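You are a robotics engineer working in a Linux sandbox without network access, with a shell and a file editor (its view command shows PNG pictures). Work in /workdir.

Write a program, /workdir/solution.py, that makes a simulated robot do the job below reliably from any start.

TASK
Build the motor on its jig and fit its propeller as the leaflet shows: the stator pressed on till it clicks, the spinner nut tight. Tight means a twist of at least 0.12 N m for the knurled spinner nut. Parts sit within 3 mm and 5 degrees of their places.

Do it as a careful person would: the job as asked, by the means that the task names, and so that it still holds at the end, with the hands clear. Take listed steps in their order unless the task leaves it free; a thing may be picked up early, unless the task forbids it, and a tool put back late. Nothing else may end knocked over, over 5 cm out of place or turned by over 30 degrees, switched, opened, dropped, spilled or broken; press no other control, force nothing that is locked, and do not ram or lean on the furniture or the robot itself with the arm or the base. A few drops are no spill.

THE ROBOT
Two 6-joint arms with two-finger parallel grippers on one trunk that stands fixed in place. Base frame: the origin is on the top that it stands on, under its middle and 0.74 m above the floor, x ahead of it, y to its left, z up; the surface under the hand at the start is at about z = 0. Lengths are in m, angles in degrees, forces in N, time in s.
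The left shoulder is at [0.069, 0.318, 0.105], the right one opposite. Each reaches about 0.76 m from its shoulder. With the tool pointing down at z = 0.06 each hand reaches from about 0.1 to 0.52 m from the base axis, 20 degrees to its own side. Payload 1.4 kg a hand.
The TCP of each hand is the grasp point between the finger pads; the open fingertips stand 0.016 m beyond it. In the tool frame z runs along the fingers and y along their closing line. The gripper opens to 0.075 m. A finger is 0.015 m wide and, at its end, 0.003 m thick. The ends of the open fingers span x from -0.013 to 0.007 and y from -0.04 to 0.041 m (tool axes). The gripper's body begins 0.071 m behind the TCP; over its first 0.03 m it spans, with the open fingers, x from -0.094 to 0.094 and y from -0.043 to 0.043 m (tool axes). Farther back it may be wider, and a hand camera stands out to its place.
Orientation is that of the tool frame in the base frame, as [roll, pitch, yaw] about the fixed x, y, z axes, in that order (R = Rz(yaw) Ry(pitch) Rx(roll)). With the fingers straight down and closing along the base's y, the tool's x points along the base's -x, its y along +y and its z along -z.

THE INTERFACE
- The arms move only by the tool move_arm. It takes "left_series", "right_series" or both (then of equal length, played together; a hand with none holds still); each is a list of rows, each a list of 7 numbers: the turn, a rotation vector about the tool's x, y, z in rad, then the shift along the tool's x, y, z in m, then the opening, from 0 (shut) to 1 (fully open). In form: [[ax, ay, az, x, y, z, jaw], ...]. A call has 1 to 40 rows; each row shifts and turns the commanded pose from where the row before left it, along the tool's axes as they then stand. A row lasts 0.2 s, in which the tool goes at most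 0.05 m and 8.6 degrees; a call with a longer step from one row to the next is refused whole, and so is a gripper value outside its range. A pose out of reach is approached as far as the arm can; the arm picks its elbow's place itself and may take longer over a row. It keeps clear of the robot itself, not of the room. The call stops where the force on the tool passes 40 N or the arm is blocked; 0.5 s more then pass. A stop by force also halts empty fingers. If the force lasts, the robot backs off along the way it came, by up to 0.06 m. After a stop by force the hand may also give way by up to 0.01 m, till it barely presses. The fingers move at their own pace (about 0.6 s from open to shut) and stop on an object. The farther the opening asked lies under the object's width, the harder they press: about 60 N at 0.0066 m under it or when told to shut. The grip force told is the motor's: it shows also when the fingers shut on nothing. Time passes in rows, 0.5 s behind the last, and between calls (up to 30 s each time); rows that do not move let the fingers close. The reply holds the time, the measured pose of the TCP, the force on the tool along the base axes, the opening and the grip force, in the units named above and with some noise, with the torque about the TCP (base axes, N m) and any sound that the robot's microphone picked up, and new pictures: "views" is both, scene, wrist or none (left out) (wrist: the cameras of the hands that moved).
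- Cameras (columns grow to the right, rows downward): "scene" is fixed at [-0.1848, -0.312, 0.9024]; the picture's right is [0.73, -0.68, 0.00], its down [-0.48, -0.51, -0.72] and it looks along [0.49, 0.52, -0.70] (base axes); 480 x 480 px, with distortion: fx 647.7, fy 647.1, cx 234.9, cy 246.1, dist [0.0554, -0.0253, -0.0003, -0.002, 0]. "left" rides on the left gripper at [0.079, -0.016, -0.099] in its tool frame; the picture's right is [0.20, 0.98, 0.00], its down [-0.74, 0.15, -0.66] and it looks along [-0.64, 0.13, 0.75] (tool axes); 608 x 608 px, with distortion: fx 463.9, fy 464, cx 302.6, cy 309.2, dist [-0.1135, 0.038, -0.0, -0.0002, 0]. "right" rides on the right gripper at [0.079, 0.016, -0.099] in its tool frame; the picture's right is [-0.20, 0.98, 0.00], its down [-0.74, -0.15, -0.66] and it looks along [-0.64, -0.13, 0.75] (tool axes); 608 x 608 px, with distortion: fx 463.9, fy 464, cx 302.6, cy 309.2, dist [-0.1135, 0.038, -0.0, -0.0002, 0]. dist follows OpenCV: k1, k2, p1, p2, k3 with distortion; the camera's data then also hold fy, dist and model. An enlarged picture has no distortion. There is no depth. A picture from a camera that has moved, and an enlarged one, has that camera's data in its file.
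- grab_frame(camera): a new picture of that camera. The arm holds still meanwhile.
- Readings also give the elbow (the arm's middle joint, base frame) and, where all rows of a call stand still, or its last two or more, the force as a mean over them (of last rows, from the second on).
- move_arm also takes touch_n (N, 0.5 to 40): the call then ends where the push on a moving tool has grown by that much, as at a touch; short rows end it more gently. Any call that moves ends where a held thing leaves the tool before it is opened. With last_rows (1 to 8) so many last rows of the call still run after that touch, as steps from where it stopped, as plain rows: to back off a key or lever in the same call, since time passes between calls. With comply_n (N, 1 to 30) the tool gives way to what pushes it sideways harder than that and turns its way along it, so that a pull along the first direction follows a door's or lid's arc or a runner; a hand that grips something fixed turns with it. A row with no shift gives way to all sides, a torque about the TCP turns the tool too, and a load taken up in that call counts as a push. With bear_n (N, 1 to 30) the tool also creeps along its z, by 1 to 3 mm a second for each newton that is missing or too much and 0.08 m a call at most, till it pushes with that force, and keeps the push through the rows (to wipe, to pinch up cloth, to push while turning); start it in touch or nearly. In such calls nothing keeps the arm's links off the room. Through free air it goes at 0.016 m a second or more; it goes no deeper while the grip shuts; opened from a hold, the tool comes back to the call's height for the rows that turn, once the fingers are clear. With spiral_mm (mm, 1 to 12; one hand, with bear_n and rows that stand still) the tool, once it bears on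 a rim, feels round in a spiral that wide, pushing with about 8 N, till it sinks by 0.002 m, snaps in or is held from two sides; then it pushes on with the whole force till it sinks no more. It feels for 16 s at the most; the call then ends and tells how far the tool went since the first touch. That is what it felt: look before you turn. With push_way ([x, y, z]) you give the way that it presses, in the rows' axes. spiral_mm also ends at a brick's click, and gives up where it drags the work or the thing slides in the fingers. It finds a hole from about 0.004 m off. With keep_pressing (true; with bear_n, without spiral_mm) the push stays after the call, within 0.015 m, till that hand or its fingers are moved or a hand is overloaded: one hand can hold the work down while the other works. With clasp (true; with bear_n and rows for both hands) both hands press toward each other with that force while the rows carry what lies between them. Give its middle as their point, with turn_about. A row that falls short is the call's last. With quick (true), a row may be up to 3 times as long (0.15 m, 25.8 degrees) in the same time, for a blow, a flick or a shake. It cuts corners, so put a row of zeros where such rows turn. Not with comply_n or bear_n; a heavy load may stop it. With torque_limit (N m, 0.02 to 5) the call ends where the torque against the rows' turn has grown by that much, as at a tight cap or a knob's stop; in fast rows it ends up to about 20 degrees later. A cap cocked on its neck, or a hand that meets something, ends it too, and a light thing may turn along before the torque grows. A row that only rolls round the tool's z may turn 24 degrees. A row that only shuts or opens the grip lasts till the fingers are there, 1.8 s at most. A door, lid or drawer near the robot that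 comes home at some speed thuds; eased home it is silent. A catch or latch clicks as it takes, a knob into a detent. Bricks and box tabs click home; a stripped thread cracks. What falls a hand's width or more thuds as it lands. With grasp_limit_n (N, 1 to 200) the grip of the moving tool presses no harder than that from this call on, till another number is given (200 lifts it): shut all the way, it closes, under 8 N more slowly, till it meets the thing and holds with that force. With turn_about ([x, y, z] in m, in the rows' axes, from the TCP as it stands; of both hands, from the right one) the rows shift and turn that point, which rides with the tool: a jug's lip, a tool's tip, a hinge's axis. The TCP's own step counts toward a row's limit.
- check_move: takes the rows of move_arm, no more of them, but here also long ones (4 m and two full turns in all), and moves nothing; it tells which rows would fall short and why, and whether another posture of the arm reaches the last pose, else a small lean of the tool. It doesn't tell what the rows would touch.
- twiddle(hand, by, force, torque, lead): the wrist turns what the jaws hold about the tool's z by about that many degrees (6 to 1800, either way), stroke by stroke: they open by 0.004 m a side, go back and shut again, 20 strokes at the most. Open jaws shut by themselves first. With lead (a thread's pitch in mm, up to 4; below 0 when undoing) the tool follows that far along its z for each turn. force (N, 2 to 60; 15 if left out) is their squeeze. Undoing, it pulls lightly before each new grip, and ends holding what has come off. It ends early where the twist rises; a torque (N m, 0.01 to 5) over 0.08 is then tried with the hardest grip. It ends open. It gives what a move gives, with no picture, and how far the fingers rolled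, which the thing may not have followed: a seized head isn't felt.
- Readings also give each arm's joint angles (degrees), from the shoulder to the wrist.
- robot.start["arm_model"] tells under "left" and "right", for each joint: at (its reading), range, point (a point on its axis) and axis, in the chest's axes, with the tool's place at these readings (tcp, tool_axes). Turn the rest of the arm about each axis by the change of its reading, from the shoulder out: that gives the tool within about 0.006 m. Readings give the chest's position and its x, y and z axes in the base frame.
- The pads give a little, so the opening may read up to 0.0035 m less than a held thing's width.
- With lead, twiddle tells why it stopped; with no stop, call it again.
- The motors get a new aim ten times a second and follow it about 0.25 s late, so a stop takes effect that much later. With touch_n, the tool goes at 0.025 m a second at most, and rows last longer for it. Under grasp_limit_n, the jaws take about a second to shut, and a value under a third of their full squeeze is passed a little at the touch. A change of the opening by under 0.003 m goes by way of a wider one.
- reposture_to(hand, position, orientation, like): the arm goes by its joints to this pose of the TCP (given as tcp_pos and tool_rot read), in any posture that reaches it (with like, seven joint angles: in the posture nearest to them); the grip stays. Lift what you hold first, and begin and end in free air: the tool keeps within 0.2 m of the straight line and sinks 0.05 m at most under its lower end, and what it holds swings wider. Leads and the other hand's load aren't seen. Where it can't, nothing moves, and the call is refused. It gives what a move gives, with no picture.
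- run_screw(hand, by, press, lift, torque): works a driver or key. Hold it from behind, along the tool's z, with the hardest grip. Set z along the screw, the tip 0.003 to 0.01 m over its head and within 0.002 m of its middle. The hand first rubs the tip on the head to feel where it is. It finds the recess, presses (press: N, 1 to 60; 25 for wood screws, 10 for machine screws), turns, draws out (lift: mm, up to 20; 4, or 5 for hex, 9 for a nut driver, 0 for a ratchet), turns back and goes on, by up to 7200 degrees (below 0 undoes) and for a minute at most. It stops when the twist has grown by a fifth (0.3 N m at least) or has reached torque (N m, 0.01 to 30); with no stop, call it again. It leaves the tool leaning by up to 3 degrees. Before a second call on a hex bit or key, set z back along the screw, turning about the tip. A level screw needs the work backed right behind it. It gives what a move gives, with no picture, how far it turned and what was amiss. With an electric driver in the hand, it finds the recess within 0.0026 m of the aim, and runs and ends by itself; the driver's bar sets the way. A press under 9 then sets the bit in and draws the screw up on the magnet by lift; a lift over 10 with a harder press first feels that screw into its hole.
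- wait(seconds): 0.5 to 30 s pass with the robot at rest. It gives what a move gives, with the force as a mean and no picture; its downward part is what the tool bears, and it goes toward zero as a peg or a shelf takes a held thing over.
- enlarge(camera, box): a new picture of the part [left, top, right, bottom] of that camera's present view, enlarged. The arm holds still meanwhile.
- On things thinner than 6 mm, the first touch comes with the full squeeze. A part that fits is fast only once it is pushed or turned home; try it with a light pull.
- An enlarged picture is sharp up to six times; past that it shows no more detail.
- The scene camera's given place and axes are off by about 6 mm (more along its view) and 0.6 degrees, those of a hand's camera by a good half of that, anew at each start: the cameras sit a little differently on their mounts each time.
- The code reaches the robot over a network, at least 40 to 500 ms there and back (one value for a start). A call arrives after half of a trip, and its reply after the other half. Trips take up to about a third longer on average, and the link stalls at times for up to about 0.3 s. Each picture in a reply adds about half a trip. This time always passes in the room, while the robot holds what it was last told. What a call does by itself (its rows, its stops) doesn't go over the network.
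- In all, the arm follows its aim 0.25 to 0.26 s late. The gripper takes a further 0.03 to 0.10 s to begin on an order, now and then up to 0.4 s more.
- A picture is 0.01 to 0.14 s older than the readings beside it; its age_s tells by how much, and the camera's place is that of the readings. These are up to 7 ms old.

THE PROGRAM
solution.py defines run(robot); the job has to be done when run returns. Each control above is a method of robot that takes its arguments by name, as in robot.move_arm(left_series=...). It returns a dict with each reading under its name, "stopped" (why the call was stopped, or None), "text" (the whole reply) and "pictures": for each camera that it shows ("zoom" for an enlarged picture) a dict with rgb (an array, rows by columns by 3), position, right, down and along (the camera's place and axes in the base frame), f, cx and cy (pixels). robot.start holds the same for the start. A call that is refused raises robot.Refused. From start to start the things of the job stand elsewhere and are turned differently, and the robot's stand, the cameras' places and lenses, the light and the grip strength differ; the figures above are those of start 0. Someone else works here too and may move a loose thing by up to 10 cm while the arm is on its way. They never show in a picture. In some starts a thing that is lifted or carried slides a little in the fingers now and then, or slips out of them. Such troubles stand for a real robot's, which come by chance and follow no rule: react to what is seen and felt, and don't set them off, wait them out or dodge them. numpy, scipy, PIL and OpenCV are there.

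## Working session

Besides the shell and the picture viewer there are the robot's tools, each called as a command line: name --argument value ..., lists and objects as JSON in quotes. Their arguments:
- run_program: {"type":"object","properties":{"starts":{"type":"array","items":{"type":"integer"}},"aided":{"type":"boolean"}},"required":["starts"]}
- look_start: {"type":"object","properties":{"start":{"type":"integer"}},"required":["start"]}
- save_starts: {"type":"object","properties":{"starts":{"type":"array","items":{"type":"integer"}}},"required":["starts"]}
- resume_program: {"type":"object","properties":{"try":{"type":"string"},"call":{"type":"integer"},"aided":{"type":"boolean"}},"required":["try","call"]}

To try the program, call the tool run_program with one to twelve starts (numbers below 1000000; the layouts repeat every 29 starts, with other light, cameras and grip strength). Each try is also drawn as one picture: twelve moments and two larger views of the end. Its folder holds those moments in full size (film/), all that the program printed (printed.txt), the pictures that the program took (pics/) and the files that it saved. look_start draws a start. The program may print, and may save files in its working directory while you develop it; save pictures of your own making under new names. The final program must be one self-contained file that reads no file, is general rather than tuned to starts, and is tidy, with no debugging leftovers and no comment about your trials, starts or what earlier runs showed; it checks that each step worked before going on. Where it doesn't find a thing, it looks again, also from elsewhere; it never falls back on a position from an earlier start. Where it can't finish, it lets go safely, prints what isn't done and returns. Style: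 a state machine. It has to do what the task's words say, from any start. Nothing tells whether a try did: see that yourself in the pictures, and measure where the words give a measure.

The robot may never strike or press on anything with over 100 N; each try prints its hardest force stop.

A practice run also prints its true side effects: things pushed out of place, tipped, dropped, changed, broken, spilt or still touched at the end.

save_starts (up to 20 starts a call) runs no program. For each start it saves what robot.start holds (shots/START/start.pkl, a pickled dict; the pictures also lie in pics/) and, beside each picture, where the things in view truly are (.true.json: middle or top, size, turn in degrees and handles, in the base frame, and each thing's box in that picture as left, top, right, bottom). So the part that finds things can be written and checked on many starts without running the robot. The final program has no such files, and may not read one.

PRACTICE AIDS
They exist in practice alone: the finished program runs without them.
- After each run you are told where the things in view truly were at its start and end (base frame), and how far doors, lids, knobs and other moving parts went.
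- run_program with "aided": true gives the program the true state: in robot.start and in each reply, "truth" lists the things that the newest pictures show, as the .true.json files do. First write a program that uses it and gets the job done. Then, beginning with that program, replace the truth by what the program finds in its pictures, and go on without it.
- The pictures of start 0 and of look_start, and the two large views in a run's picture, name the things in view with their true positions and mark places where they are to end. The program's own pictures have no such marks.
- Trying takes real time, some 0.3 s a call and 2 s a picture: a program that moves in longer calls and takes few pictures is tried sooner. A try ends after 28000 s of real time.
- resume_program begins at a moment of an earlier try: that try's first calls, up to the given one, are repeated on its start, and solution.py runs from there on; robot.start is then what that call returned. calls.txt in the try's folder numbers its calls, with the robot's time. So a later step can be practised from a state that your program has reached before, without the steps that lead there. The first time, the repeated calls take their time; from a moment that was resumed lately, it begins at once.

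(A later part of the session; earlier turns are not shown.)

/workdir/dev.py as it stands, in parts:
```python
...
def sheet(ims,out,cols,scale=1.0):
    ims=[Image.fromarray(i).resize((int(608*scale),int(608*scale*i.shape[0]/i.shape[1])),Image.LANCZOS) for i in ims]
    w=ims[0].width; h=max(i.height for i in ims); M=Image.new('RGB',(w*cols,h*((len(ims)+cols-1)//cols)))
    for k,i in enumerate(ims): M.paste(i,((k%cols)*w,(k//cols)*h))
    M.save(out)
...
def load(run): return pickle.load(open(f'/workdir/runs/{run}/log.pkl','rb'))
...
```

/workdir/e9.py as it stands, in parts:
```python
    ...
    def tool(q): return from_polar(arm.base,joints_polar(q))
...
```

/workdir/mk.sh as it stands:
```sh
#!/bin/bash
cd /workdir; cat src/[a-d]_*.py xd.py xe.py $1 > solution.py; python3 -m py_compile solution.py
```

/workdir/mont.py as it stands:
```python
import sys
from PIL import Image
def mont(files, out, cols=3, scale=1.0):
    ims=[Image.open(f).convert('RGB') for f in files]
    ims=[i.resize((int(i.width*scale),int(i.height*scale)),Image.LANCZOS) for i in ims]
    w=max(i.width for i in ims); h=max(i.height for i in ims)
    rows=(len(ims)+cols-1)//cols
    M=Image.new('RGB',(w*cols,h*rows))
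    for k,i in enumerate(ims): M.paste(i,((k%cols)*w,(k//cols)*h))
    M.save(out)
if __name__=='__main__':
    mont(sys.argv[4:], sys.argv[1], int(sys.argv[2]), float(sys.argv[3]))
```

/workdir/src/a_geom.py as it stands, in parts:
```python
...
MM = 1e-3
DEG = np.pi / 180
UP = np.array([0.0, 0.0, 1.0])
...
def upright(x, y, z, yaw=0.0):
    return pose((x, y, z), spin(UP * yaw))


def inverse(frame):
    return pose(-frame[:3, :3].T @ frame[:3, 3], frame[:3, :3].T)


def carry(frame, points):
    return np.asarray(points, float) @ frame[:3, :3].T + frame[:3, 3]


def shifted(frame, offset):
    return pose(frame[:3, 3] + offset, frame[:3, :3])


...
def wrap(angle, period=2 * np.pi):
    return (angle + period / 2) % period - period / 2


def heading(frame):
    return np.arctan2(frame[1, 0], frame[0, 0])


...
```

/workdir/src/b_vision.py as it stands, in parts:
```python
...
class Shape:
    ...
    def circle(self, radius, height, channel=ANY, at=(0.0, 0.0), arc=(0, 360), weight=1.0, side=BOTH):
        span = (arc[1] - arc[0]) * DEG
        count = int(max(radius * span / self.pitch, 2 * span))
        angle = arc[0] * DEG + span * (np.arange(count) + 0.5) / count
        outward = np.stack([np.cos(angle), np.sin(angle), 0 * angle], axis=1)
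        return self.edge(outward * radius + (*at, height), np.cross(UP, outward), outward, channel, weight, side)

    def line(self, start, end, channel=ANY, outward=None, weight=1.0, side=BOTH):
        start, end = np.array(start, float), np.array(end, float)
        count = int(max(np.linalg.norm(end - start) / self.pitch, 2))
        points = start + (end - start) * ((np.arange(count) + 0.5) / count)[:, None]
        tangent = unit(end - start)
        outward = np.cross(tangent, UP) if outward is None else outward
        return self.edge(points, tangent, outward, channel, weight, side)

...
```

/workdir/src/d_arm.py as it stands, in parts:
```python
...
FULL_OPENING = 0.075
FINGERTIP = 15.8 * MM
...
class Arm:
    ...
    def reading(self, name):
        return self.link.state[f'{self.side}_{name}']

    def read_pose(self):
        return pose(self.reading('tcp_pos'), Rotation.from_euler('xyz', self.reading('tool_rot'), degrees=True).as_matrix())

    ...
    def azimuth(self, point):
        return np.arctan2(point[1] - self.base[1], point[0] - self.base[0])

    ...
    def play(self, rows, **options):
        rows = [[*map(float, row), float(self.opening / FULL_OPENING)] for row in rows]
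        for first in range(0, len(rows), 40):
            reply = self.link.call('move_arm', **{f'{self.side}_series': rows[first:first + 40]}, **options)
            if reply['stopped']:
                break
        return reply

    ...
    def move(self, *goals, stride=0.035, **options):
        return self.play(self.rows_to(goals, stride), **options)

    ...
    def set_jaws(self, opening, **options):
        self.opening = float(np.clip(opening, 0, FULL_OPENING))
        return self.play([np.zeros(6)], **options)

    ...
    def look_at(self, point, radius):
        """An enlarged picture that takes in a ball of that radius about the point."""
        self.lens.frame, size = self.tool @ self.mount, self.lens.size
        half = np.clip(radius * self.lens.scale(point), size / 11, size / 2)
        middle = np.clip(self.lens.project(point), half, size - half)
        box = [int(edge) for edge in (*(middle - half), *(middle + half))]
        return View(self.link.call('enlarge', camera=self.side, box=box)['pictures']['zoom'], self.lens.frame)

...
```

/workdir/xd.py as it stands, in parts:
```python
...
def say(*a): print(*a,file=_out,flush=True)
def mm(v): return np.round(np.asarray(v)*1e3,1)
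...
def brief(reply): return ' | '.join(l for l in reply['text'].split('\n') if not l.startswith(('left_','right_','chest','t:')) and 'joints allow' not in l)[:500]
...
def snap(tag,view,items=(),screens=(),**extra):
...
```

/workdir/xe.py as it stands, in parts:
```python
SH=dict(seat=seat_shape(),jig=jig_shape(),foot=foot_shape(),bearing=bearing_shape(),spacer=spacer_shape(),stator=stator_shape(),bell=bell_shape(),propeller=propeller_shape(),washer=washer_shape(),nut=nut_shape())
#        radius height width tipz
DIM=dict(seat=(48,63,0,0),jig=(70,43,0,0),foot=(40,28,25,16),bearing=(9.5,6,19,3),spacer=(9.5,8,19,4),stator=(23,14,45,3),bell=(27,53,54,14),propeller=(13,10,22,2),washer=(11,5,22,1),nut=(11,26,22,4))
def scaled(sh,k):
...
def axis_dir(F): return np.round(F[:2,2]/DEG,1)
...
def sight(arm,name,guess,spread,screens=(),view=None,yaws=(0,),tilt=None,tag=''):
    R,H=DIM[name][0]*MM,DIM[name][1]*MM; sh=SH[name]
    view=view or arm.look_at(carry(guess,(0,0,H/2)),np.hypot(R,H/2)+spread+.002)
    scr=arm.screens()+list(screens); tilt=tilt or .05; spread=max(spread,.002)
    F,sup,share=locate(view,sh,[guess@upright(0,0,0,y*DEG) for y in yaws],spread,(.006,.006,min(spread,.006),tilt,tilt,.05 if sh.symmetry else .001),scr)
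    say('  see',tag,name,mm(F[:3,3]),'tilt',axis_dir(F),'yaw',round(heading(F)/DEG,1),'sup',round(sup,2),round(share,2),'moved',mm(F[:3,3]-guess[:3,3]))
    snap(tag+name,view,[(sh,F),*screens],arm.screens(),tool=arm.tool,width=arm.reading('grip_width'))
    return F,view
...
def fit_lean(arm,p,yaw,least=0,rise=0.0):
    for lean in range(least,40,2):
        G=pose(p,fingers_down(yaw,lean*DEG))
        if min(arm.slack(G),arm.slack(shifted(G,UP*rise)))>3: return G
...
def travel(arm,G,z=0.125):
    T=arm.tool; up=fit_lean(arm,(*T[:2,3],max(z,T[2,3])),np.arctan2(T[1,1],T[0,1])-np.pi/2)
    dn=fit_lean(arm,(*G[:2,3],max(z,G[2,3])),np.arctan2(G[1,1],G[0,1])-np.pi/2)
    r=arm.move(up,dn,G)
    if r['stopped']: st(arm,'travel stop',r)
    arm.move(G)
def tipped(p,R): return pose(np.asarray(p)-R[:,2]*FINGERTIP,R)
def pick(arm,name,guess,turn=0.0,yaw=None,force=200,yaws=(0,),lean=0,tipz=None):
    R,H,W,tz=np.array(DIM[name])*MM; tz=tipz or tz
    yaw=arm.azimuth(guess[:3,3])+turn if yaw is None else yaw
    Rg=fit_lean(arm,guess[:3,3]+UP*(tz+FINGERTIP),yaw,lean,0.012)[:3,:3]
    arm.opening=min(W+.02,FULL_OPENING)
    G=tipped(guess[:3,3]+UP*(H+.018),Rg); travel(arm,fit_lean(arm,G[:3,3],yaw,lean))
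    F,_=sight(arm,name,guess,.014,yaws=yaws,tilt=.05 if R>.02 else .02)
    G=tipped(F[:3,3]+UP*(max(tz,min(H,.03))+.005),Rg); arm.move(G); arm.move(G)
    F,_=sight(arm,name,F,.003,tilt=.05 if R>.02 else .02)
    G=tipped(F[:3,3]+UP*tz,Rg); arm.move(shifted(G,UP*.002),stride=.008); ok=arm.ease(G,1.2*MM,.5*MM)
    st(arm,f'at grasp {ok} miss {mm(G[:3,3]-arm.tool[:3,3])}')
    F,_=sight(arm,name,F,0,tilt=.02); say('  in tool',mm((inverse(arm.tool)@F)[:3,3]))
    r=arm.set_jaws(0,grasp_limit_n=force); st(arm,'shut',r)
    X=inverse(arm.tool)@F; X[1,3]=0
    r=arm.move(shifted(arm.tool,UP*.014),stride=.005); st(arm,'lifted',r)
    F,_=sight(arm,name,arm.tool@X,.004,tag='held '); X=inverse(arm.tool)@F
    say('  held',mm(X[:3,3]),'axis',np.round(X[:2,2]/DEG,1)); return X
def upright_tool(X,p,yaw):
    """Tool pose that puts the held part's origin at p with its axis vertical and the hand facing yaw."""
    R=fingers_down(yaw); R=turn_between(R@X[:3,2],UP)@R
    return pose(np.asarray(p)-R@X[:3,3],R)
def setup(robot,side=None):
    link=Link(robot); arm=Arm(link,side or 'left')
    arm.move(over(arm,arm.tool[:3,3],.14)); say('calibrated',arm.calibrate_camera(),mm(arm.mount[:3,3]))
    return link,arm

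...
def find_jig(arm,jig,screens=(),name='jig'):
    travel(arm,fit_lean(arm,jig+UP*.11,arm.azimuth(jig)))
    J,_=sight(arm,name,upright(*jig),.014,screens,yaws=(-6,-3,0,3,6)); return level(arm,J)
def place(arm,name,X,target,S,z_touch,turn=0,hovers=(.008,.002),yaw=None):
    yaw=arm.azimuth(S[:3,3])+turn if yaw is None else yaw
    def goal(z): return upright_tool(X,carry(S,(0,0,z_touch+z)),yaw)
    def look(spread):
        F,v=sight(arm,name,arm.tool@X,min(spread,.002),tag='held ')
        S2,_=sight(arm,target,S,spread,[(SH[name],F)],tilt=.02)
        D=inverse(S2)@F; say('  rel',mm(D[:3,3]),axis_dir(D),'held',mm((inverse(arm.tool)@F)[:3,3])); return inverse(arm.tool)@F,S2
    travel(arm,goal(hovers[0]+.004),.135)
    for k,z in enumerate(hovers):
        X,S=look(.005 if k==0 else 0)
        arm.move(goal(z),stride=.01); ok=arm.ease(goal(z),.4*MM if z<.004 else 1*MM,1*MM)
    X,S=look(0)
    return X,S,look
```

run_program --starts '[0,2]' --aided true

```text
start 0: the program ran to its end; ended at 137 s after 224 calls; force stops 0; side effects: none; picture: runs/013_start0/film.png
truly, at the start (base frame, m): motor foot middle [0.279, 0.699, 0.014], turned 156.0 degrees; ball bearing middle [0.368, 0.613, 0.017], turned -90.0 degrees; ball bearing middle [0.368, 0.509, 0.017], turned -90.0 degrees; brass spacer middle [0.368, 0.561, 0.018], turned -90.0 degrees; rotor bell middle [0.292, 0.454, 0.027], turned -116.0 degrees; black propeller middle [0.388, 0.03, 0.019], turned -90.0 degrees; red washer middle [0.368, 0.457, 0.017], turned -90.0 degrees; copper wound stator middle [0.218, 0.225, 0.007], turned -7.0 degrees; knurled spinner nut middle [0.467, 0.105, 0.013], turned 108.0 degrees; sticky notes middle [0.658, -0.17, 0.005], turned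 -78.0 degrees; ear defenders middle [0.618, 0.78, 0.041], turned -70.0 degrees
truly, at the end (base frame, m): ball bearing middle [0.368, 0.613, 0.017], turned -90.0 degrees; ball bearing middle [0.368, 0.509, 0.017], turned -90.0 degrees; brass spacer middle [0.368, 0.561, 0.018], turned -90.0 degrees; rotor bell middle [0.292, 0.454, 0.027], turned -116.0 degrees; black propeller middle [0.388, 0.03, 0.019], turned -90.0 degrees; red washer middle [0.368, 0.457, 0.017], turned -90.0 degrees; copper wound stator middle [0.218, 0.225, 0.007], turned -7.0 degrees; knurled spinner nut middle [0.467, 0.105, 0.013], turned 108.0 degrees; leaflet middle [0.614, 0.332, 0.133], turned -96.0 degrees; sticky notes middle [0.658, -0.17, 0.005], turned -78.0 degrees

start 2: the program ran to its end; ended at 199 s after 224 calls; force stops 0; side effects: none; picture: runs/013_start2/film.png
truly, at the start (base frame, m): motor foot middle [0.174, 0.05, 0.014], turned 108.0 degrees; ball bearing middle [0.368, 0.263, 0.017], turned -90.0 degrees; ball bearing middle [0.368, 0.159, 0.017], turned -90.0 degrees; brass spacer middle [0.368, 0.211, 0.018], turned -90.0 degrees; rotor bell middle [0.507, -0.257, 0.027], turned -1.0 degrees; black propeller middle [0.388, -0.32, 0.019], turned -90.0 degrees; red washer middle [0.368, 0.107, 0.017], turned -90.0 degrees; copper wound stator middle [0.347, 0.054, 0.007], turned -103.0 degrees; knurled spinner nut middle [0.249, -0.153, 0.013], turned 36.0 degrees; ear defenders middle [0.618, 0.43, 0.041], turned -70.0 degrees; leaflet middle [0.604, 0.068, 0.133], turned -101.0 degrees
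truly, at the end (base frame, m): motor foot middle [0.174, 0.05, 0.014], turned 108.0 degrees; ball bearing middle [0.368, 0.263, 0.017], turned -90.0 degrees; ball bearing middle [0.368, 0.159, 0.017], turned -90.0 degrees; brass spacer middle [0.368, 0.211, 0.018], turned -90.0 degrees; rotor bell middle [0.507, -0.257, 0.027], turned -1.0 degrees; black propeller middle [0.388, -0.32, 0.019], turned -90.0 degrees; copper wound stator middle [0.347, 0.054, 0.007], turned -103.0 degrees; knurled spinner nut middle [0.249, -0.153, 0.013], turned 36.0 degrees; ear defenders middle [0.618, 0.43, 0.041], turned -70.0 degrees; leaflet middle [0.604, 0.068, 0.133], turned -101.0 degrees
```

```bash
cd /workdir && cat >> dev.py <<'E'
def plot(series,title='',size=400,xr=None,yr=None):
    im=np.full((size,size,3),255,np.uint8); P=np.concatenate([np.c_[x,y] for x,y in series]); lo,hi=P.min(0),P.max(0)
    if xr: lo[0],hi[0]=xr
    if yr: lo[1],hi[1]=yr
    f=lambda x,y:(int(30+(x-lo[0])/(hi[0]-lo[0]+1e-9)*(size-40)),int(size-20-(y-lo[1])/(hi[1]-lo[1]+1e-9)*(size-45)))
    for ax in(0,1):
        st=10**np.floor(np.log10((hi[ax]-lo[ax])/2+1e-9)); st*=2 if (hi[ax]-lo[ax])/st>10 else 1
        for t in np.arange(np.ceil(lo[ax]/st),hi[ax]/st+1e-6)*st:
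            a,b=(f(t,lo[1]),f(t,hi[1])) if ax==0 else (f(lo[0],t),f(hi[0],t)); cv2.line(im,a,b,(220,220,220)); cv2.putText(im,f'{t:.3g}',(a[0]-8,size-5) if ax==0 else (0,a[1]+4),0,.35,(0,0,0))
    for k,(x,y) in enumerate(series):
        c=[(200,0,0),(0,130,0),(0,0,220),(200,120,0),(150,0,150),(0,150,150)][k%6]; pts=[f(a,b) for a,b in zip(x,y)]
        for p,q in zip(pts,pts[1:]): cv2.line(im,p,q,c,1,cv2.LINE_AA)
        for p in pts: cv2.circle(im,p,2,c,-1)
    cv2.putText(im,title,(35,14),0,.5,(0,0,0)); return im
E
cat > t12.py <<'E'
exec(open('dev.py').read())
ims=[]
for r in('013_start0','013_start2'):
    rec=pickle.load(open(f'runs/{r}/rec.pkl','rb')); c=np.array([e[0] for e in rec])/DEG; q=np.array([e[1] for e in rec])/DEG
    for j in range(6): ims.append(plot([(c[a:b,j],(q-c)[a:b,j]) for a,b in((0,38),(37,90),(89,118),(117,126))],f'{r} joint {j}: q-c vs c',450))
sheet(ims,'v/a.png',4,450/608)
E
python3 t12.py
```

```text
(no output)
```

View /workdir/v/a.png

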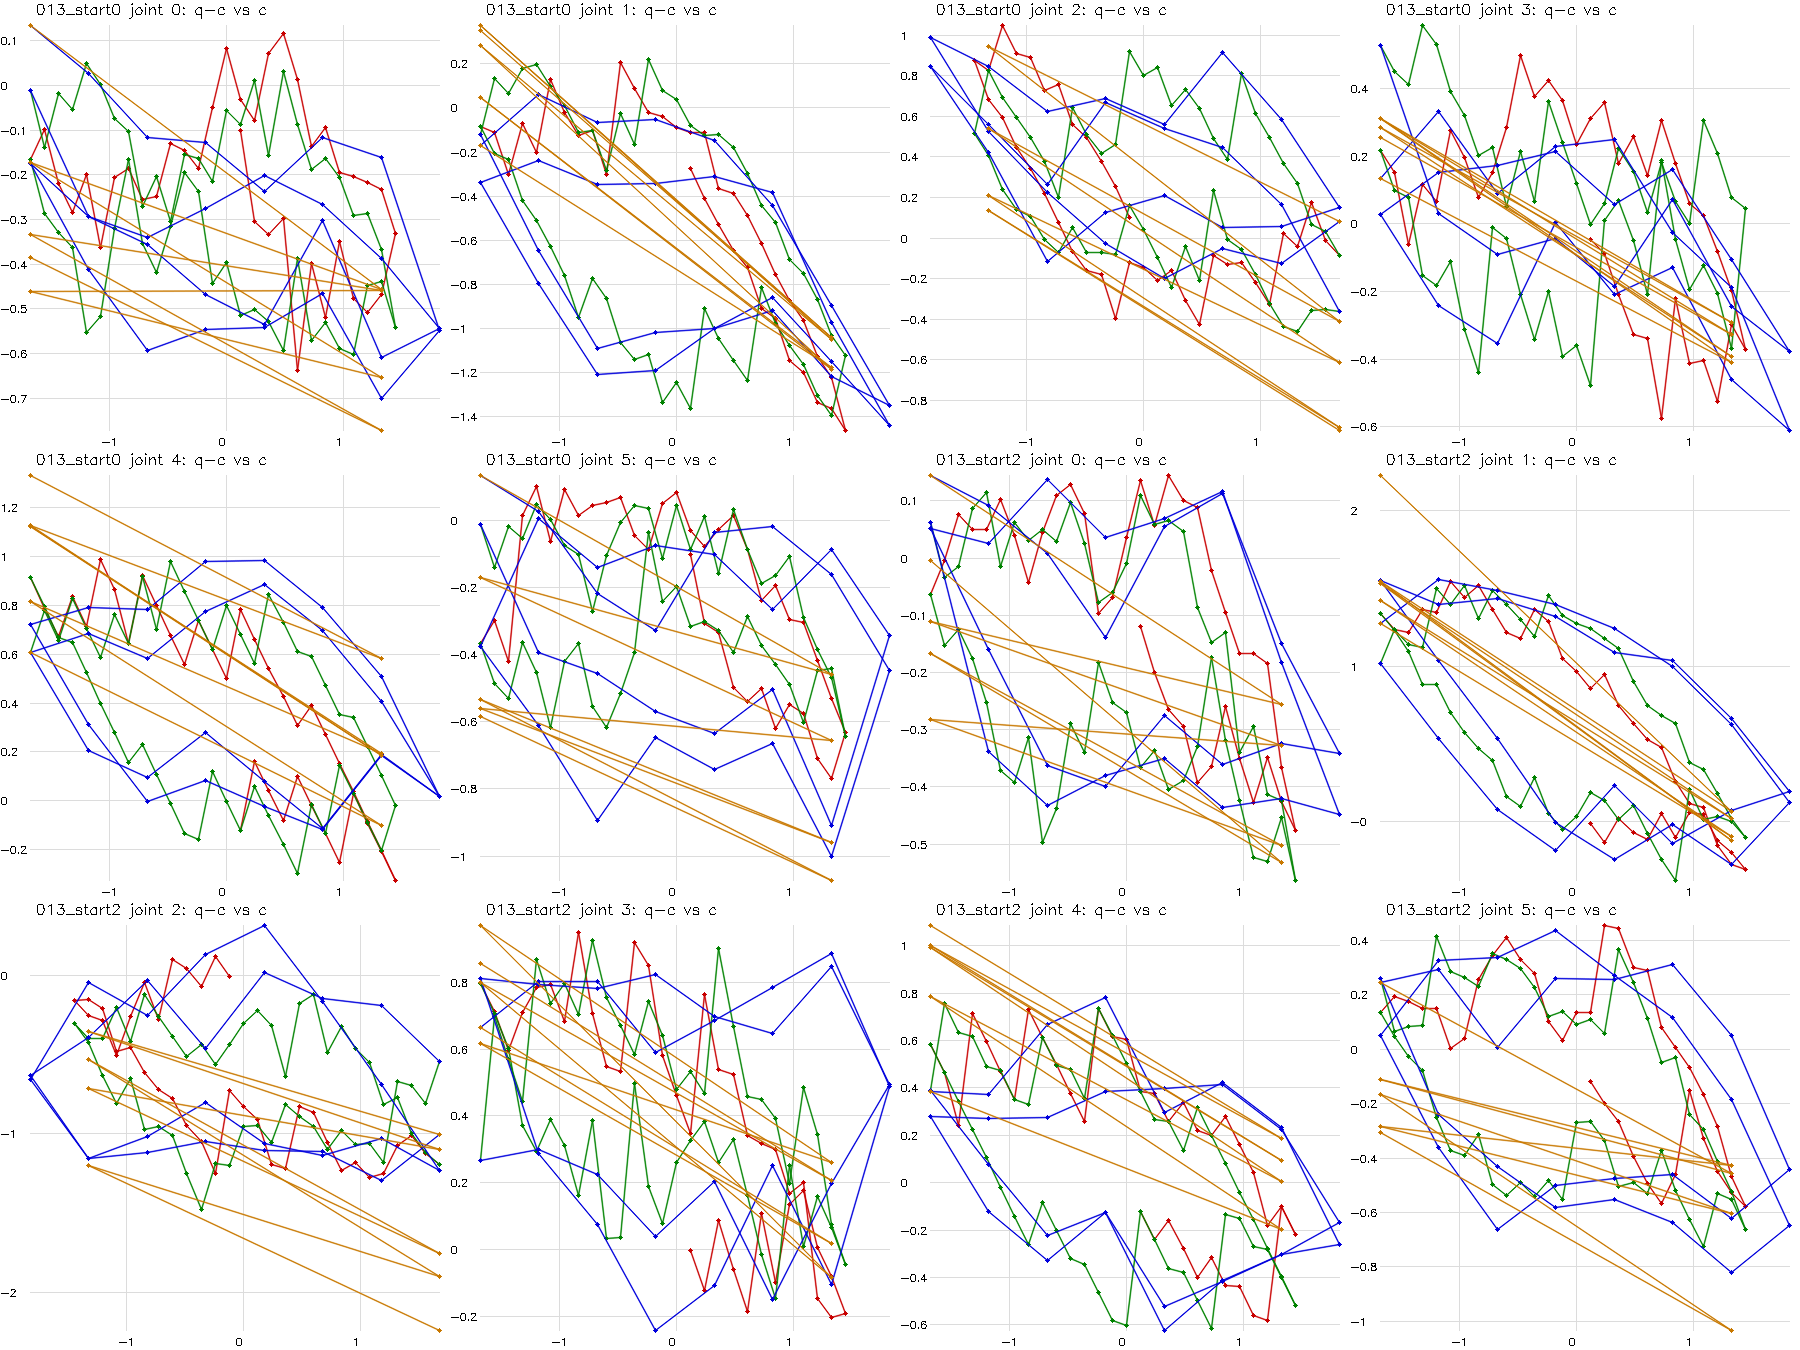

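```bash
cd /workdir
python3 - <<'E'
s=open('xe.py').read()
a=s.index("def pick("); b=s.index("def upright_tool")
s=s[:a]+'''def shifts(arm,legs,**kw):
    R=arm.read_pose()[:3,:3]; rows=[]
    for d,stride in legs:
        n=max(1,int(np.ceil(np.linalg.norm(d)/stride))); rows+=[[0,0,0,*(R.T@d/n)]]*n
    return arm.play(rows,**kw)
def tap(arm,shift,lift,drop,**kw):
    a=arm.azimuth(arm.tool[:3,3]); side=np.array([-np.sin(a),np.cos(a),0])*.004
    return shifts(arm,[(UP*lift*.7,.01),(UP*lift*.3+side+shift,.01),(0*UP,1),(-side,.002),(-UP*drop,.0017)],**kw)
def lower_to(arm,G,tol=.6*MM):
    tr=[]
    for k in range(8):
        m=G[:3,3]-arm.tool[:3,3]; tr.append(str(mm(m)))
        if abs(m[2])<tol and np.hypot(m[0],m[1])<2*MM: break
        if m[2]<0 and np.hypot(m[0],m[1])<2*MM: shifts(arm,[(UP*m[2]*(.7 if m[2]<-.002 else 1),.002)])
        else: tap(arm,m*[1,1,0],.009,.009-m[2]-.0005)
    say('    lower',' '.join(tr))
def pick(arm,name,guess,turn=0.0,yaw=None,force=200,yaws=(0,),lean=0,tipz=None):
    R,H,W,tz=np.array(DIM[name])*MM; tz=tipz or tz
    yaw=arm.azimuth(guess[:3,3])+turn if yaw is None else yaw
    Rg=fit_lean(arm,guess[:3,3]+UP*(tz+FINGERTIP),yaw,lean,0.012)[:3,:3]
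    arm.opening=min(W+.02,FULL_OPENING)
    G=tipped(guess[:3,3]+UP*(H+.018),Rg); travel(arm,fit_lean(arm,G[:3,3],yaw,lean))
    F,_=sight(arm,name,guess,.014,yaws=yaws,tilt=.05 if R>.02 else .02)
    G=tipped(F[:3,3]+UP*(max(tz,min(H,.03))+.007),Rg); arm.move(G); arm.move(G)
    F,_=sight(arm,name,F,.004,tilt=.05 if R>.02 else .02)
    G=tipped(F[:3,3]+UP*tz,Rg); arm.move(shifted(G,UP*.002),stride=.008); lower_to(arm,G,.6*MM if H<.011 else 1.2*MM)
    F,_=sight(arm,name,F,.003,tilt=.02); say('  in tool',mm((inverse(arm.tool)@F)[:3,3]))
    r=arm.set_jaws(0,grasp_limit_n=force); st(arm,'shut',r)
    X=inverse(arm.tool)@F; X[1,3]=0
    r=arm.move(shifted(arm.tool,UP*.016),stride=.005); st(arm,'lifted',r)
    F,_=sight(arm,name,arm.tool@X,.003,tag='held '); X=inverse(arm.tool)@F
    say('  held',mm(X[:3,3]),'axis',np.round(X[:2,2]/DEG,1)); return X
'''+s[b:]
a=s.index("def place(")
s=s[:a]+'''
class Fitter:
    def __init__(s,arm,name,X,S,stack=(),target='seat'):
        s.arm,s.name,s.X,s.S,s.stack,s.target=arm,name,X,S,stack,target
    def look(s,tag='',spread=.003):
        arm=s.arm; scr=[(SH[n],s.S@upright(0,0,z)) for n,z in s.stack]
        F,v=sight(arm,s.name,arm.tool@s.X,.002,tag='held ',tilt=.03); s.X=inverse(arm.tool)@F
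        view=arm.look_at(carry(s.S,(0,0,.035)),.062)
        s.S,_=sight(arm,s.target,s.S,spread,[(SH[s.name],F)]+scr,tilt=.02,view=view); D=inverse(s.S)@F
        say('REL',s.name,tag,mm(D[:3,3]),axis_dir(D),'yaw',round(wrap(heading(D),np.pi/2)/DEG,1),'held',mm(s.X[:3,3]),axis_dir(s.X),'F',arm.reading('contact_force')); return D
    def goal(s,z,yaw,period=None):
        G=upright_tool(s.X,carry(s.S,(0,0,z)),yaw)
        if period: G=upright_tool(s.X,carry(s.S,(0,0,z)),yaw+wrap(heading(s.S)+period[1]-heading(G@s.X),period[0]))
        return G
    def enter(s,z,yaw=None,period=None,press=.005,deep=.0015,tries=10):
        arm=s.arm; yaw=arm.azimuth(s.S[:3,3]) if yaw is None else yaw
        travel(arm,s.goal(z+.012,yaw,period),max(.135,z+.045)); s.look('arrive',.006)
        arm.move(s.goal(z+.008,yaw,period)); arm.move(s.goal(z+.008,yaw,period))
        m=s.goal(z+.003,yaw,period)[:3,3]-arm.tool[:3,3]; tap(arm,m*[1,1,0],.006,.006-m[2]); D=s.look('hover')
        lift=.006; drop=lift+D[2,3]-z+press; gain=.8
        for k in range(tries):
            r=tap(arm,-gain*s.S[:3,:2]@D[:2,3],lift,drop); D=s.look(f'tap{k} '+brief(r))
            if D[2,3]<z-deep: return D
            lift=drop=press+.008; gain=.7
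def views(arm,S,names,z):
    a=arm.azimuth(S[:3,3]); arm.opening=FULL_OPENING
    for t in(-80,80,0):
        G=fit_lean(arm,carry(S,(0,0,z)),a+t*DEG); arm.move(G); arm.move(G)
        snap('cal wide',arm.look_at(carry(S,(0,0,.04)),.075),tool=arm.tool,width=.075,S=S,names=names)
        snap('cal near',arm.look_at(carry(S,(0,0,z-.045)),.022 if len(names)<4 else .04),tool=arm.tool,width=.075,S=S,names=names)
'''
s=s.replace("seat=(48,63,0,0)","seat=(48,63,0,0)").replace("bearing=(9.5,6,19,3),spacer=(9.5,8,19,4)","bearing=(9.5,6,19,3.2),spacer=(9.5,8,19,4.5)")
open('xe.py','w').write(s)
E
cat > e10.py <<'E'
def run(robot):
    link,arm=setup(robot); jig=np.array([.328,.3,0])
    S=find_jig(arm,jig,name='seat'); names=[]
    for name,y in(('bearing',.509),('spacer',.561),('bearing',.613)):
        say('=====',name); names.append(name)
        f=Fitter(arm,name,pick(arm,name,upright(.368,y,.014)),S)
        f.enter(.063); S=f.S
        r=arm.set_jaws(.026); st(arm,'open',r)
        arm.move(shifted(arm.tool,UP*.025)); S,_=sight(arm,'seat',S,0.003,tilt=.01,tag='after ')
    views(arm,S,names,.105)
    say('===== stator')
    f=Fitter(arm,'stator',pick(arm,'stator',upright(.218,.225,0,-7*DEG),yaws=range(0,30,4)),S)
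    f.enter(.063)
    for n in(8,15,22,30):
        r=arm.play([np.zeros(6)]*10,bear_n=n); st(arm,f'bear {n}',r); f.look()
    r=arm.move(shifted(arm.tool,UP*.02)); st(arm,'unload',r)
    r=arm.set_jaws(.06); st(arm,'open',r)
    arm.move(shifted(arm.tool,UP*.04)); views(arm,S,names+['stator'],.105)
E
./mk.sh e10.py
```

```text
(no output)
```

resume_program --try "010_start0" --call 55 --aided true

```text
start 0: the program ran to its end; ended at 244 s after 175 calls; force stops 0; side effects: none; picture: runs/014_start0/film.png
truly, at the start (base frame, m): motor foot middle [0.279, 0.699, 0.014], turned 156.0 degrees; ball bearing middle [0.368, 0.613, 0.017], turned -90.0 degrees; ball bearing middle [0.368, 0.509, 0.017], turned -90.0 degrees; brass spacer middle [0.368, 0.561, 0.018], turned -90.0 degrees; rotor bell middle [0.292, 0.454, 0.027], turned -116.0 degrees; black propeller middle [0.388, 0.03, 0.019], turned -90.0 degrees; red washer middle [0.368, 0.457, 0.017], turned -90.0 degrees; copper wound stator middle [0.218, 0.225, 0.007], turned -7.0 degrees; knurled spinner nut middle [0.467, 0.105, 0.013], turned 108.0 degrees; sticky notes middle [0.658, -0.17, 0.005], turned -78.0 degrees; ear defenders middle [0.618, 0.78, 0.041], turned -70.0 degrees
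truly, at the end (base frame, m): motor foot middle [0.328, 0.3, 0.049], turned 90.0 degrees; ball bearing middle [0.328, 0.3, 0.06], turned -135.0 degrees; ball bearing middle [0.328, 0.3, 0.046], turned -131.0 degrees; brass spacer middle [0.328, 0.3, 0.053], turned -131.0 degrees; rotor bell middle [0.292, 0.454, 0.027], turned -116.0 degrees; black propeller middle [0.388, 0.03, 0.019], turned -90.0 degrees; red washer middle [0.368, 0.457, 0.017], turned -90.0 degrees; copper wound stator middle [0.328, 0.3, 0.053], turned 17.0 degrees; knurled spinner nut middle [0.467, 0.105, 0.013], turned 108.0 degrees; leaflet middle [0.614, 0.332, 0.133], turned -96.0 degrees; sticky notes middle [0.658, -0.17, 0.005], turned -78.0 degrees
```

```bash
cd /workdir && d=$(ls -d runs/* | tail -1); echo $d; grep -vE "^  see" $d/out.txt | cut -c1-250; tail -1 $d/calls.txt
```

```text
runs/014_start0
calibrated True [ 78.6 -15.1 -97.3]
  offsets [ 0.    0.    0.   -1.09 -1.93  0.  ] tilt now [ 0. -0.]
===== bearing
    lower [ 1.  -0.8 -3.3] [ 1.3 -0.3 -1.4] [ 1.1 -0.4 -0.4]
  in tool [-0.6 -1.9 19.7]
shut t 71.0 p [369.8 503.8  34.4] F [-0.2, -0.2, 0.8] T [-0.03, -0.02, -0.02] w 17.2 59.6 
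lifted t 72.5 p [369.5 502.6  44.8] F [-1.3, -1.0, -1.4] T [-0.01, -0.04, -0.01] w 17.2 59.8 
  held [-1.2 -0.1 19.6] axis [0.1 0.1]
REL bearing arrive [ 0.7 -0.3 75.6] [-0.5  0.1] yaw -30.8 held [-1.2 -0.1 19.7] [ 0. -0.] F [0.1, 0.2, 1.5]
REL bearing hover [ 0.   0.6 66.4] [ 0.  -0.2] yaw -31.3 held [-1.2 -0.1 19.7] [ 0. -0.] F [-0.3, 0.6, 1.3]
REL bearing tap0  [-0.4 -0.5 59.5] [ 0.3 -0.1] yaw -31.4 held [-1.1 -0.1 19.7] [-0.1  0.1] F [-0.8, 0.8, 1.3]
open t 87.4 p [330.3 294.5  77.8] F [0.4, 0.0, 0.9] T [0.03, 0.04, 0.0] w 26.2 0.0 
===== spacer
    lower [-0.3 -0.6 -3.3] [-0.1 -0.1 -0.9] [1.  1.  2.2] [-2.  -1.5 -5.4] [0.3 1.1 2.3] [ 0.6  0.4 -0.8] [ 0.8 -0.1 -0.5]
  in tool [-0.8  0.6 21.2]
shut t 107.9 p [370.9 555.   34.4] F [2.5, 2.3, 0.4] T [-0.02, -0.02, -0.01] w 17.1 60.1 
lifted t 109.3 p [369.1 553.9  45.7] F [2.9, 1.6, -1.8] T [0.0, -0.04, 0.01] w 17.1 60.0 
  held [-0.8  0.  19.4] axis [ 0.5 -0.5]
REL spacer arrive [-0.9 -0.9 77.5] [-0.4 -0.3] yaw -37.1 held [-0.8  0.  19.3] [ 0.6 -0.5] F [0.8, -0.2, 1.9]
REL spacer hover [ 0.8  2.1 68. ] [0.  0.1] yaw -37.4 held [-0.8  0.  19.2] [ 0.5 -0.5] F [-0.1, -0.7, 0.8]
REL spacer tap0  [ 0.7  1.2 63. ] [-0.1  0.6] yaw -37.3 held [-0.9  0.  19.4] [ 0.5 -0.1] F [1.7, 0.0, 5.9]
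REL spacer tap1  [-1.4  0.4 63.2] [1.2 0.8] yaw -37.3 held [-0.7 -0.  19.2] [-0.3  0.1] F [4.1, 1.0, 7.0]
REL spacer tap2  [-0.4  0.1 59.5] [1.1 0.9] yaw -37.4 held [-0.4 -0.1 18.8] [-0.6  0.1] F [-0.1, 0.1, 1.3]
open t 132.2 p [331.  295.4  77.6] F [-0.6, 0.1, 0.4] T [-0.04, 0.02, -0.03] w 26.2 0.0 
===== bearing
    lower [-0.6  0.3 -2.5] [-1.2 -0.2 -2.4] [-1.6 -0.6 -1.5] [-1.2  0.1  0.2]
  in tool [ 0.8  0.9 18.8]
shut t 144.8 p [372.4 606.7  33.6] F [3.1, 4.0, -0.7] T [-0.06, -0.01, -0.01] w 17.6 59.5 
lifted t 146.3 p [372.5 605.1  47.7] F [0.1, 0.2, -1.8] T [0.04, -0.04, -0.04] w 17.6 60.5 
  held [ 1.  -0.1 17.4] axis [-2.  -0.8]
REL bearing arrive [-1.  -0.9 75.3] [ 0.2 -0.7] yaw -42.0 held [ 1.  -0.  17.4] [-2.  -0.9] F [1.2, 0.0, 1.1]
REL bearing hover [ 1.3  3.6 67. ] [-0.6  0. ] yaw -42.0 held [ 1.  -0.1 17.4] [-2.  -0.9] F [-0.9, 0.0, 0.7]
REL bearing tap0  [-0.2  0.1 61.1] [-0.5  0.3] yaw -42.1 held [ 0.8  0.  17.7] [-1.9 -1. ] F [0.6, -0.3, 4.3]
open t 162.3 p [331.4 295.4  75.5] F [1.3, 0.4, 0.7] T [0.03, 0.03, 0.0] w 26.2 0.2 
===== stator
    lower [ 0.1 -0.2 -2.2] [-0.4  0.6 -0.1]
  in tool [ 0.5  0.3 19.2]
shut t 187.2 p [222.3 220.   19.2] F [-0.6, 0.8, 2.2] T [-0.06, 0.01, -0.02] w 43.2 59.5 
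lifted t 188.6 p [219.1 221.5  30.3] F [-0.1, 0.4, -2.3] T [0.0, 0.0, -0.06] w 43.2 59.8 
  held [ 0.1 -0.  18.9] axis [-0.   0.4]
REL stator arrive [-1.1 -1.8 73.2] [ 0.3 -0. ] yaw -42.8 held [ 0.  -0.  18.9] [0.  0.4] F [-2.9, -0.1, -1.8]
REL stator hover [ 0.4  2.2 69.3] [-0.1 -0. ] yaw -42.4 held [-0.  -0.  18.9] [0.  0.4] F [0.3, -0.1, 1.0]
REL stator tap0  [-2.1  0.  62.6] [ 0.3 -0.1] yaw -42.4 held [ 0.1 -0.  18.8] [-0.1  0.4] F [3.3, 0.5, 6.2]
REL stator tap1  [-0.6 -0.9 62.5] [-0.1 -0. ] yaw -42.5 held [ 0.  -0.1 18.9] [-0.   0.5] F [1.9, 1.2, 4.2]
REL stator tap2  [-1.1 -0.4 62.5] [ 0.  -0.1] yaw -42.6 held [ 0.1 -0.1 18.8] [-0.1  0.4] F [1.4, 0.7, 4.3]
REL stator tap3  [-0.2 -0.1 58.1] [-0.1 -0.1] yaw -42.4 held [ 0.  -0.1 18.9] [0.  0.4] F [-0.1, 0.1, 0.4]
bear 8 t 216.7 p [331.7 295.6  64.2] F [3.1, -0.6, 7.1] T [0.0, 0.17, 0.0] w 43.2 59.5 heard: snap
REL stator  [ 0.1  0.  45.7] [-0.1 -0.1] yaw -42.6 held [ 0.1 -0.1 18.8] [-0.1  0.4] F [3.1, -0.6, 7.1]
bear 15 t 219.9 p [331.8 296.   63.5] F [4.0, -0.8, 15.9] T [-0.02, 0.15, -0.04] w 43.2 59.8 
REL stator  [ 0.1  0.  45.7] [-0.1 -0.1] yaw -42.6 held [ 0.2 -0.  18.8] [-0.7  0.4] F [4.0, -0.8, 15.9]
bear 22 t 223.1 p [331.7 296.   63.1] F [2.9, -0.3, 22.4] T [0.01, 0.13, -0.03] w 43.2 60.2 
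REL stator  [ 0.1  0.1 45.6] [-0.1 -0.1] yaw -42.5 held [ 0.3 -0.  18.7] [-1.4  0.4] F [2.9, -0.3, 22.4]
bear 30 t 226.3 p [330.  296.2  61.1] F [1.4, 0.2, 27.7] T [-0.05, 0.02, 0.01] w 43.0 59.3 
REL stator  [ 0.1  0.  45.7] [-0.  -0.1] yaw -42.4 held [ 0.4 -0.  18.6] [-2.1  0.3] F [1.4, 0.2, 27.7]
unload t 227.6 p [331.5 296.5  63.3] F [-2.1, 0.1, 14.9] T [0.11, -0.01, -0.02] w 43.0 59.8 
open t 228.7 p [331.5 296.6  57.8] F [-1.8, 0.7, 12.3] T [-0.47, -0.11, 0.04] w 59.9 0.0 
230 243.8 s enlarge
```

```bash
cd /workdir && python3 mont.py v/a.png 4 0.9 runs/003_start0/pics/*zoom.png
```

```text
(no output)
```

View /workdir/v/a.png

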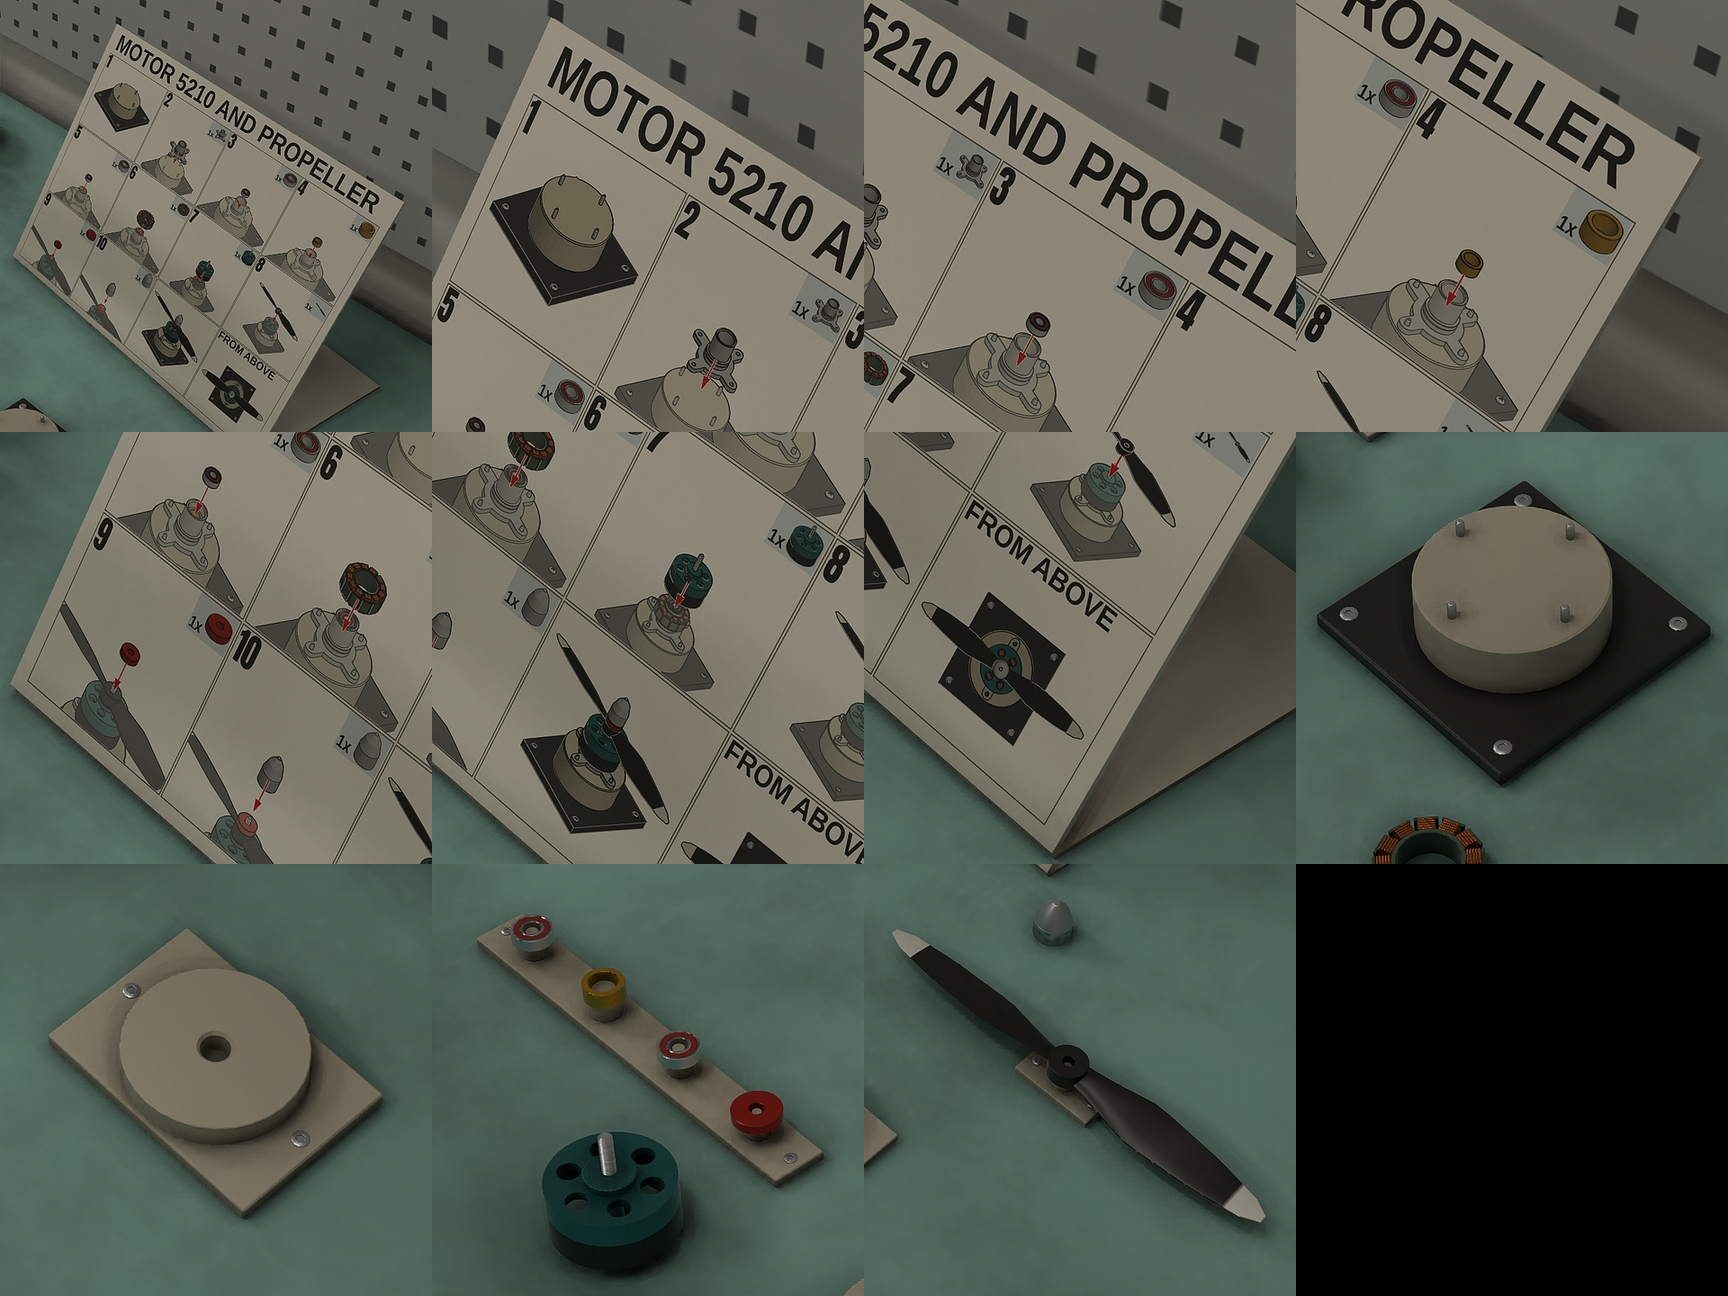

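```bash
cd /workdir && python3 - <<'E'
import json,glob
for s in range(20):
    seen={}
    for f in glob.glob(f'shots/{s}/pics/*.true.json'):
        d=json.load(open(f)); d=d if isinstance(d,list) else list(d.values())[0]
        for t in d: seen[t['name']]=t
    t=seen.get('rotor bell')
    if t and s<8: print(s,{k:v for k,v in t.items() if k not in('box','name')})
E
cat > e11.py <<'E'
def run(robot):
    link,arm=setup(robot); jig=np.array([.328,.3,0])
    S=find_jig(arm,jig,[(SH['stator'],upright(.328,.3,.046))],name='seat')
    say('===== bell')
    f=Fitter(arm,'bell',pick(arm,'bell',upright(.292,.454,0,-116*DEG),yaws=range(0,60,6)),S,[('stator',.046)])
    f.enter(.065,press=.012,deep=.008)
    for n in(4,8):
        r=arm.play([np.zeros(6)]*10,bear_n=n); st(arm,f'bear {n}',r); D=f.look()
    r=arm.move(shifted(arm.tool,UP*.008)); st(arm,'unload',r)
    r=arm.set_jaws(.07); st(arm,'open',r)
    arm.move(shifted(arm.tool,UP*.055)); views(arm,f.S,['bell']*4,.13)
E
./mk.sh e11.py
```

```text
Traceback (most recent call last):
  File "<stdin>", line 6, in <module>
TypeError: 'float' object is not iterable
```

resume_program --try "014_start0" --call 230 --aided true

```text
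start 0: the program ran to its end; ended at 356 s after 60 calls; force stops 4, the hardest at 42 N; side effects: none; picture: runs/015_start0/film.png
truly, at the start (base frame, m): motor foot middle [0.279, 0.699, 0.014], turned 156.0 degrees; ball bearing middle [0.368, 0.613, 0.017], turned -90.0 degrees; ball bearing middle [0.368, 0.509, 0.017], turned -90.0 degrees; brass spacer middle [0.368, 0.561, 0.018], turned -90.0 degrees; rotor bell middle [0.292, 0.454, 0.027], turned -116.0 degrees; black propeller middle [0.388, 0.03, 0.019], turned -90.0 degrees; red washer middle [0.368, 0.457, 0.017], turned -90.0 degrees; copper wound stator middle [0.218, 0.225, 0.007], turned -7.0 degrees; knurled spinner nut middle [0.467, 0.105, 0.013], turned 108.0 degrees; sticky notes middle [0.658, -0.17, 0.005], turned -78.0 degrees; ear defenders middle [0.618, 0.78, 0.041], turned -70.0 degrees
truly, at the end (base frame, m): motor foot middle [0.342, 0.298, 0.054], turned 78.0 degrees; ball bearing middle [0.342, 0.297, 0.056], turned 121.0 degrees; ball bearing middle [0.368, 0.51, 0.017], turned -99.0 degrees; brass spacer middle [0.368, 0.561, 0.018], turned -90.0 degrees; rotor bell middle [0.278, 0.446, 0.027], turned -115.0 degrees; black propeller middle [0.388, 0.03, 0.019], turned -90.0 degrees; red washer middle [0.368, 0.457, 0.017], turned -90.0 degrees; copper wound stator middle [0.179, 0.301, 0.007], turned -17.0 degrees; knurled spinner nut middle [0.467, 0.105, 0.013], turned 108.0 degrees; leaflet middle [0.614, 0.332, 0.133], turned -96.0 degrees; sticky notes middle [0.658, -0.17, 0.005], turned -78.0 degrees
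```

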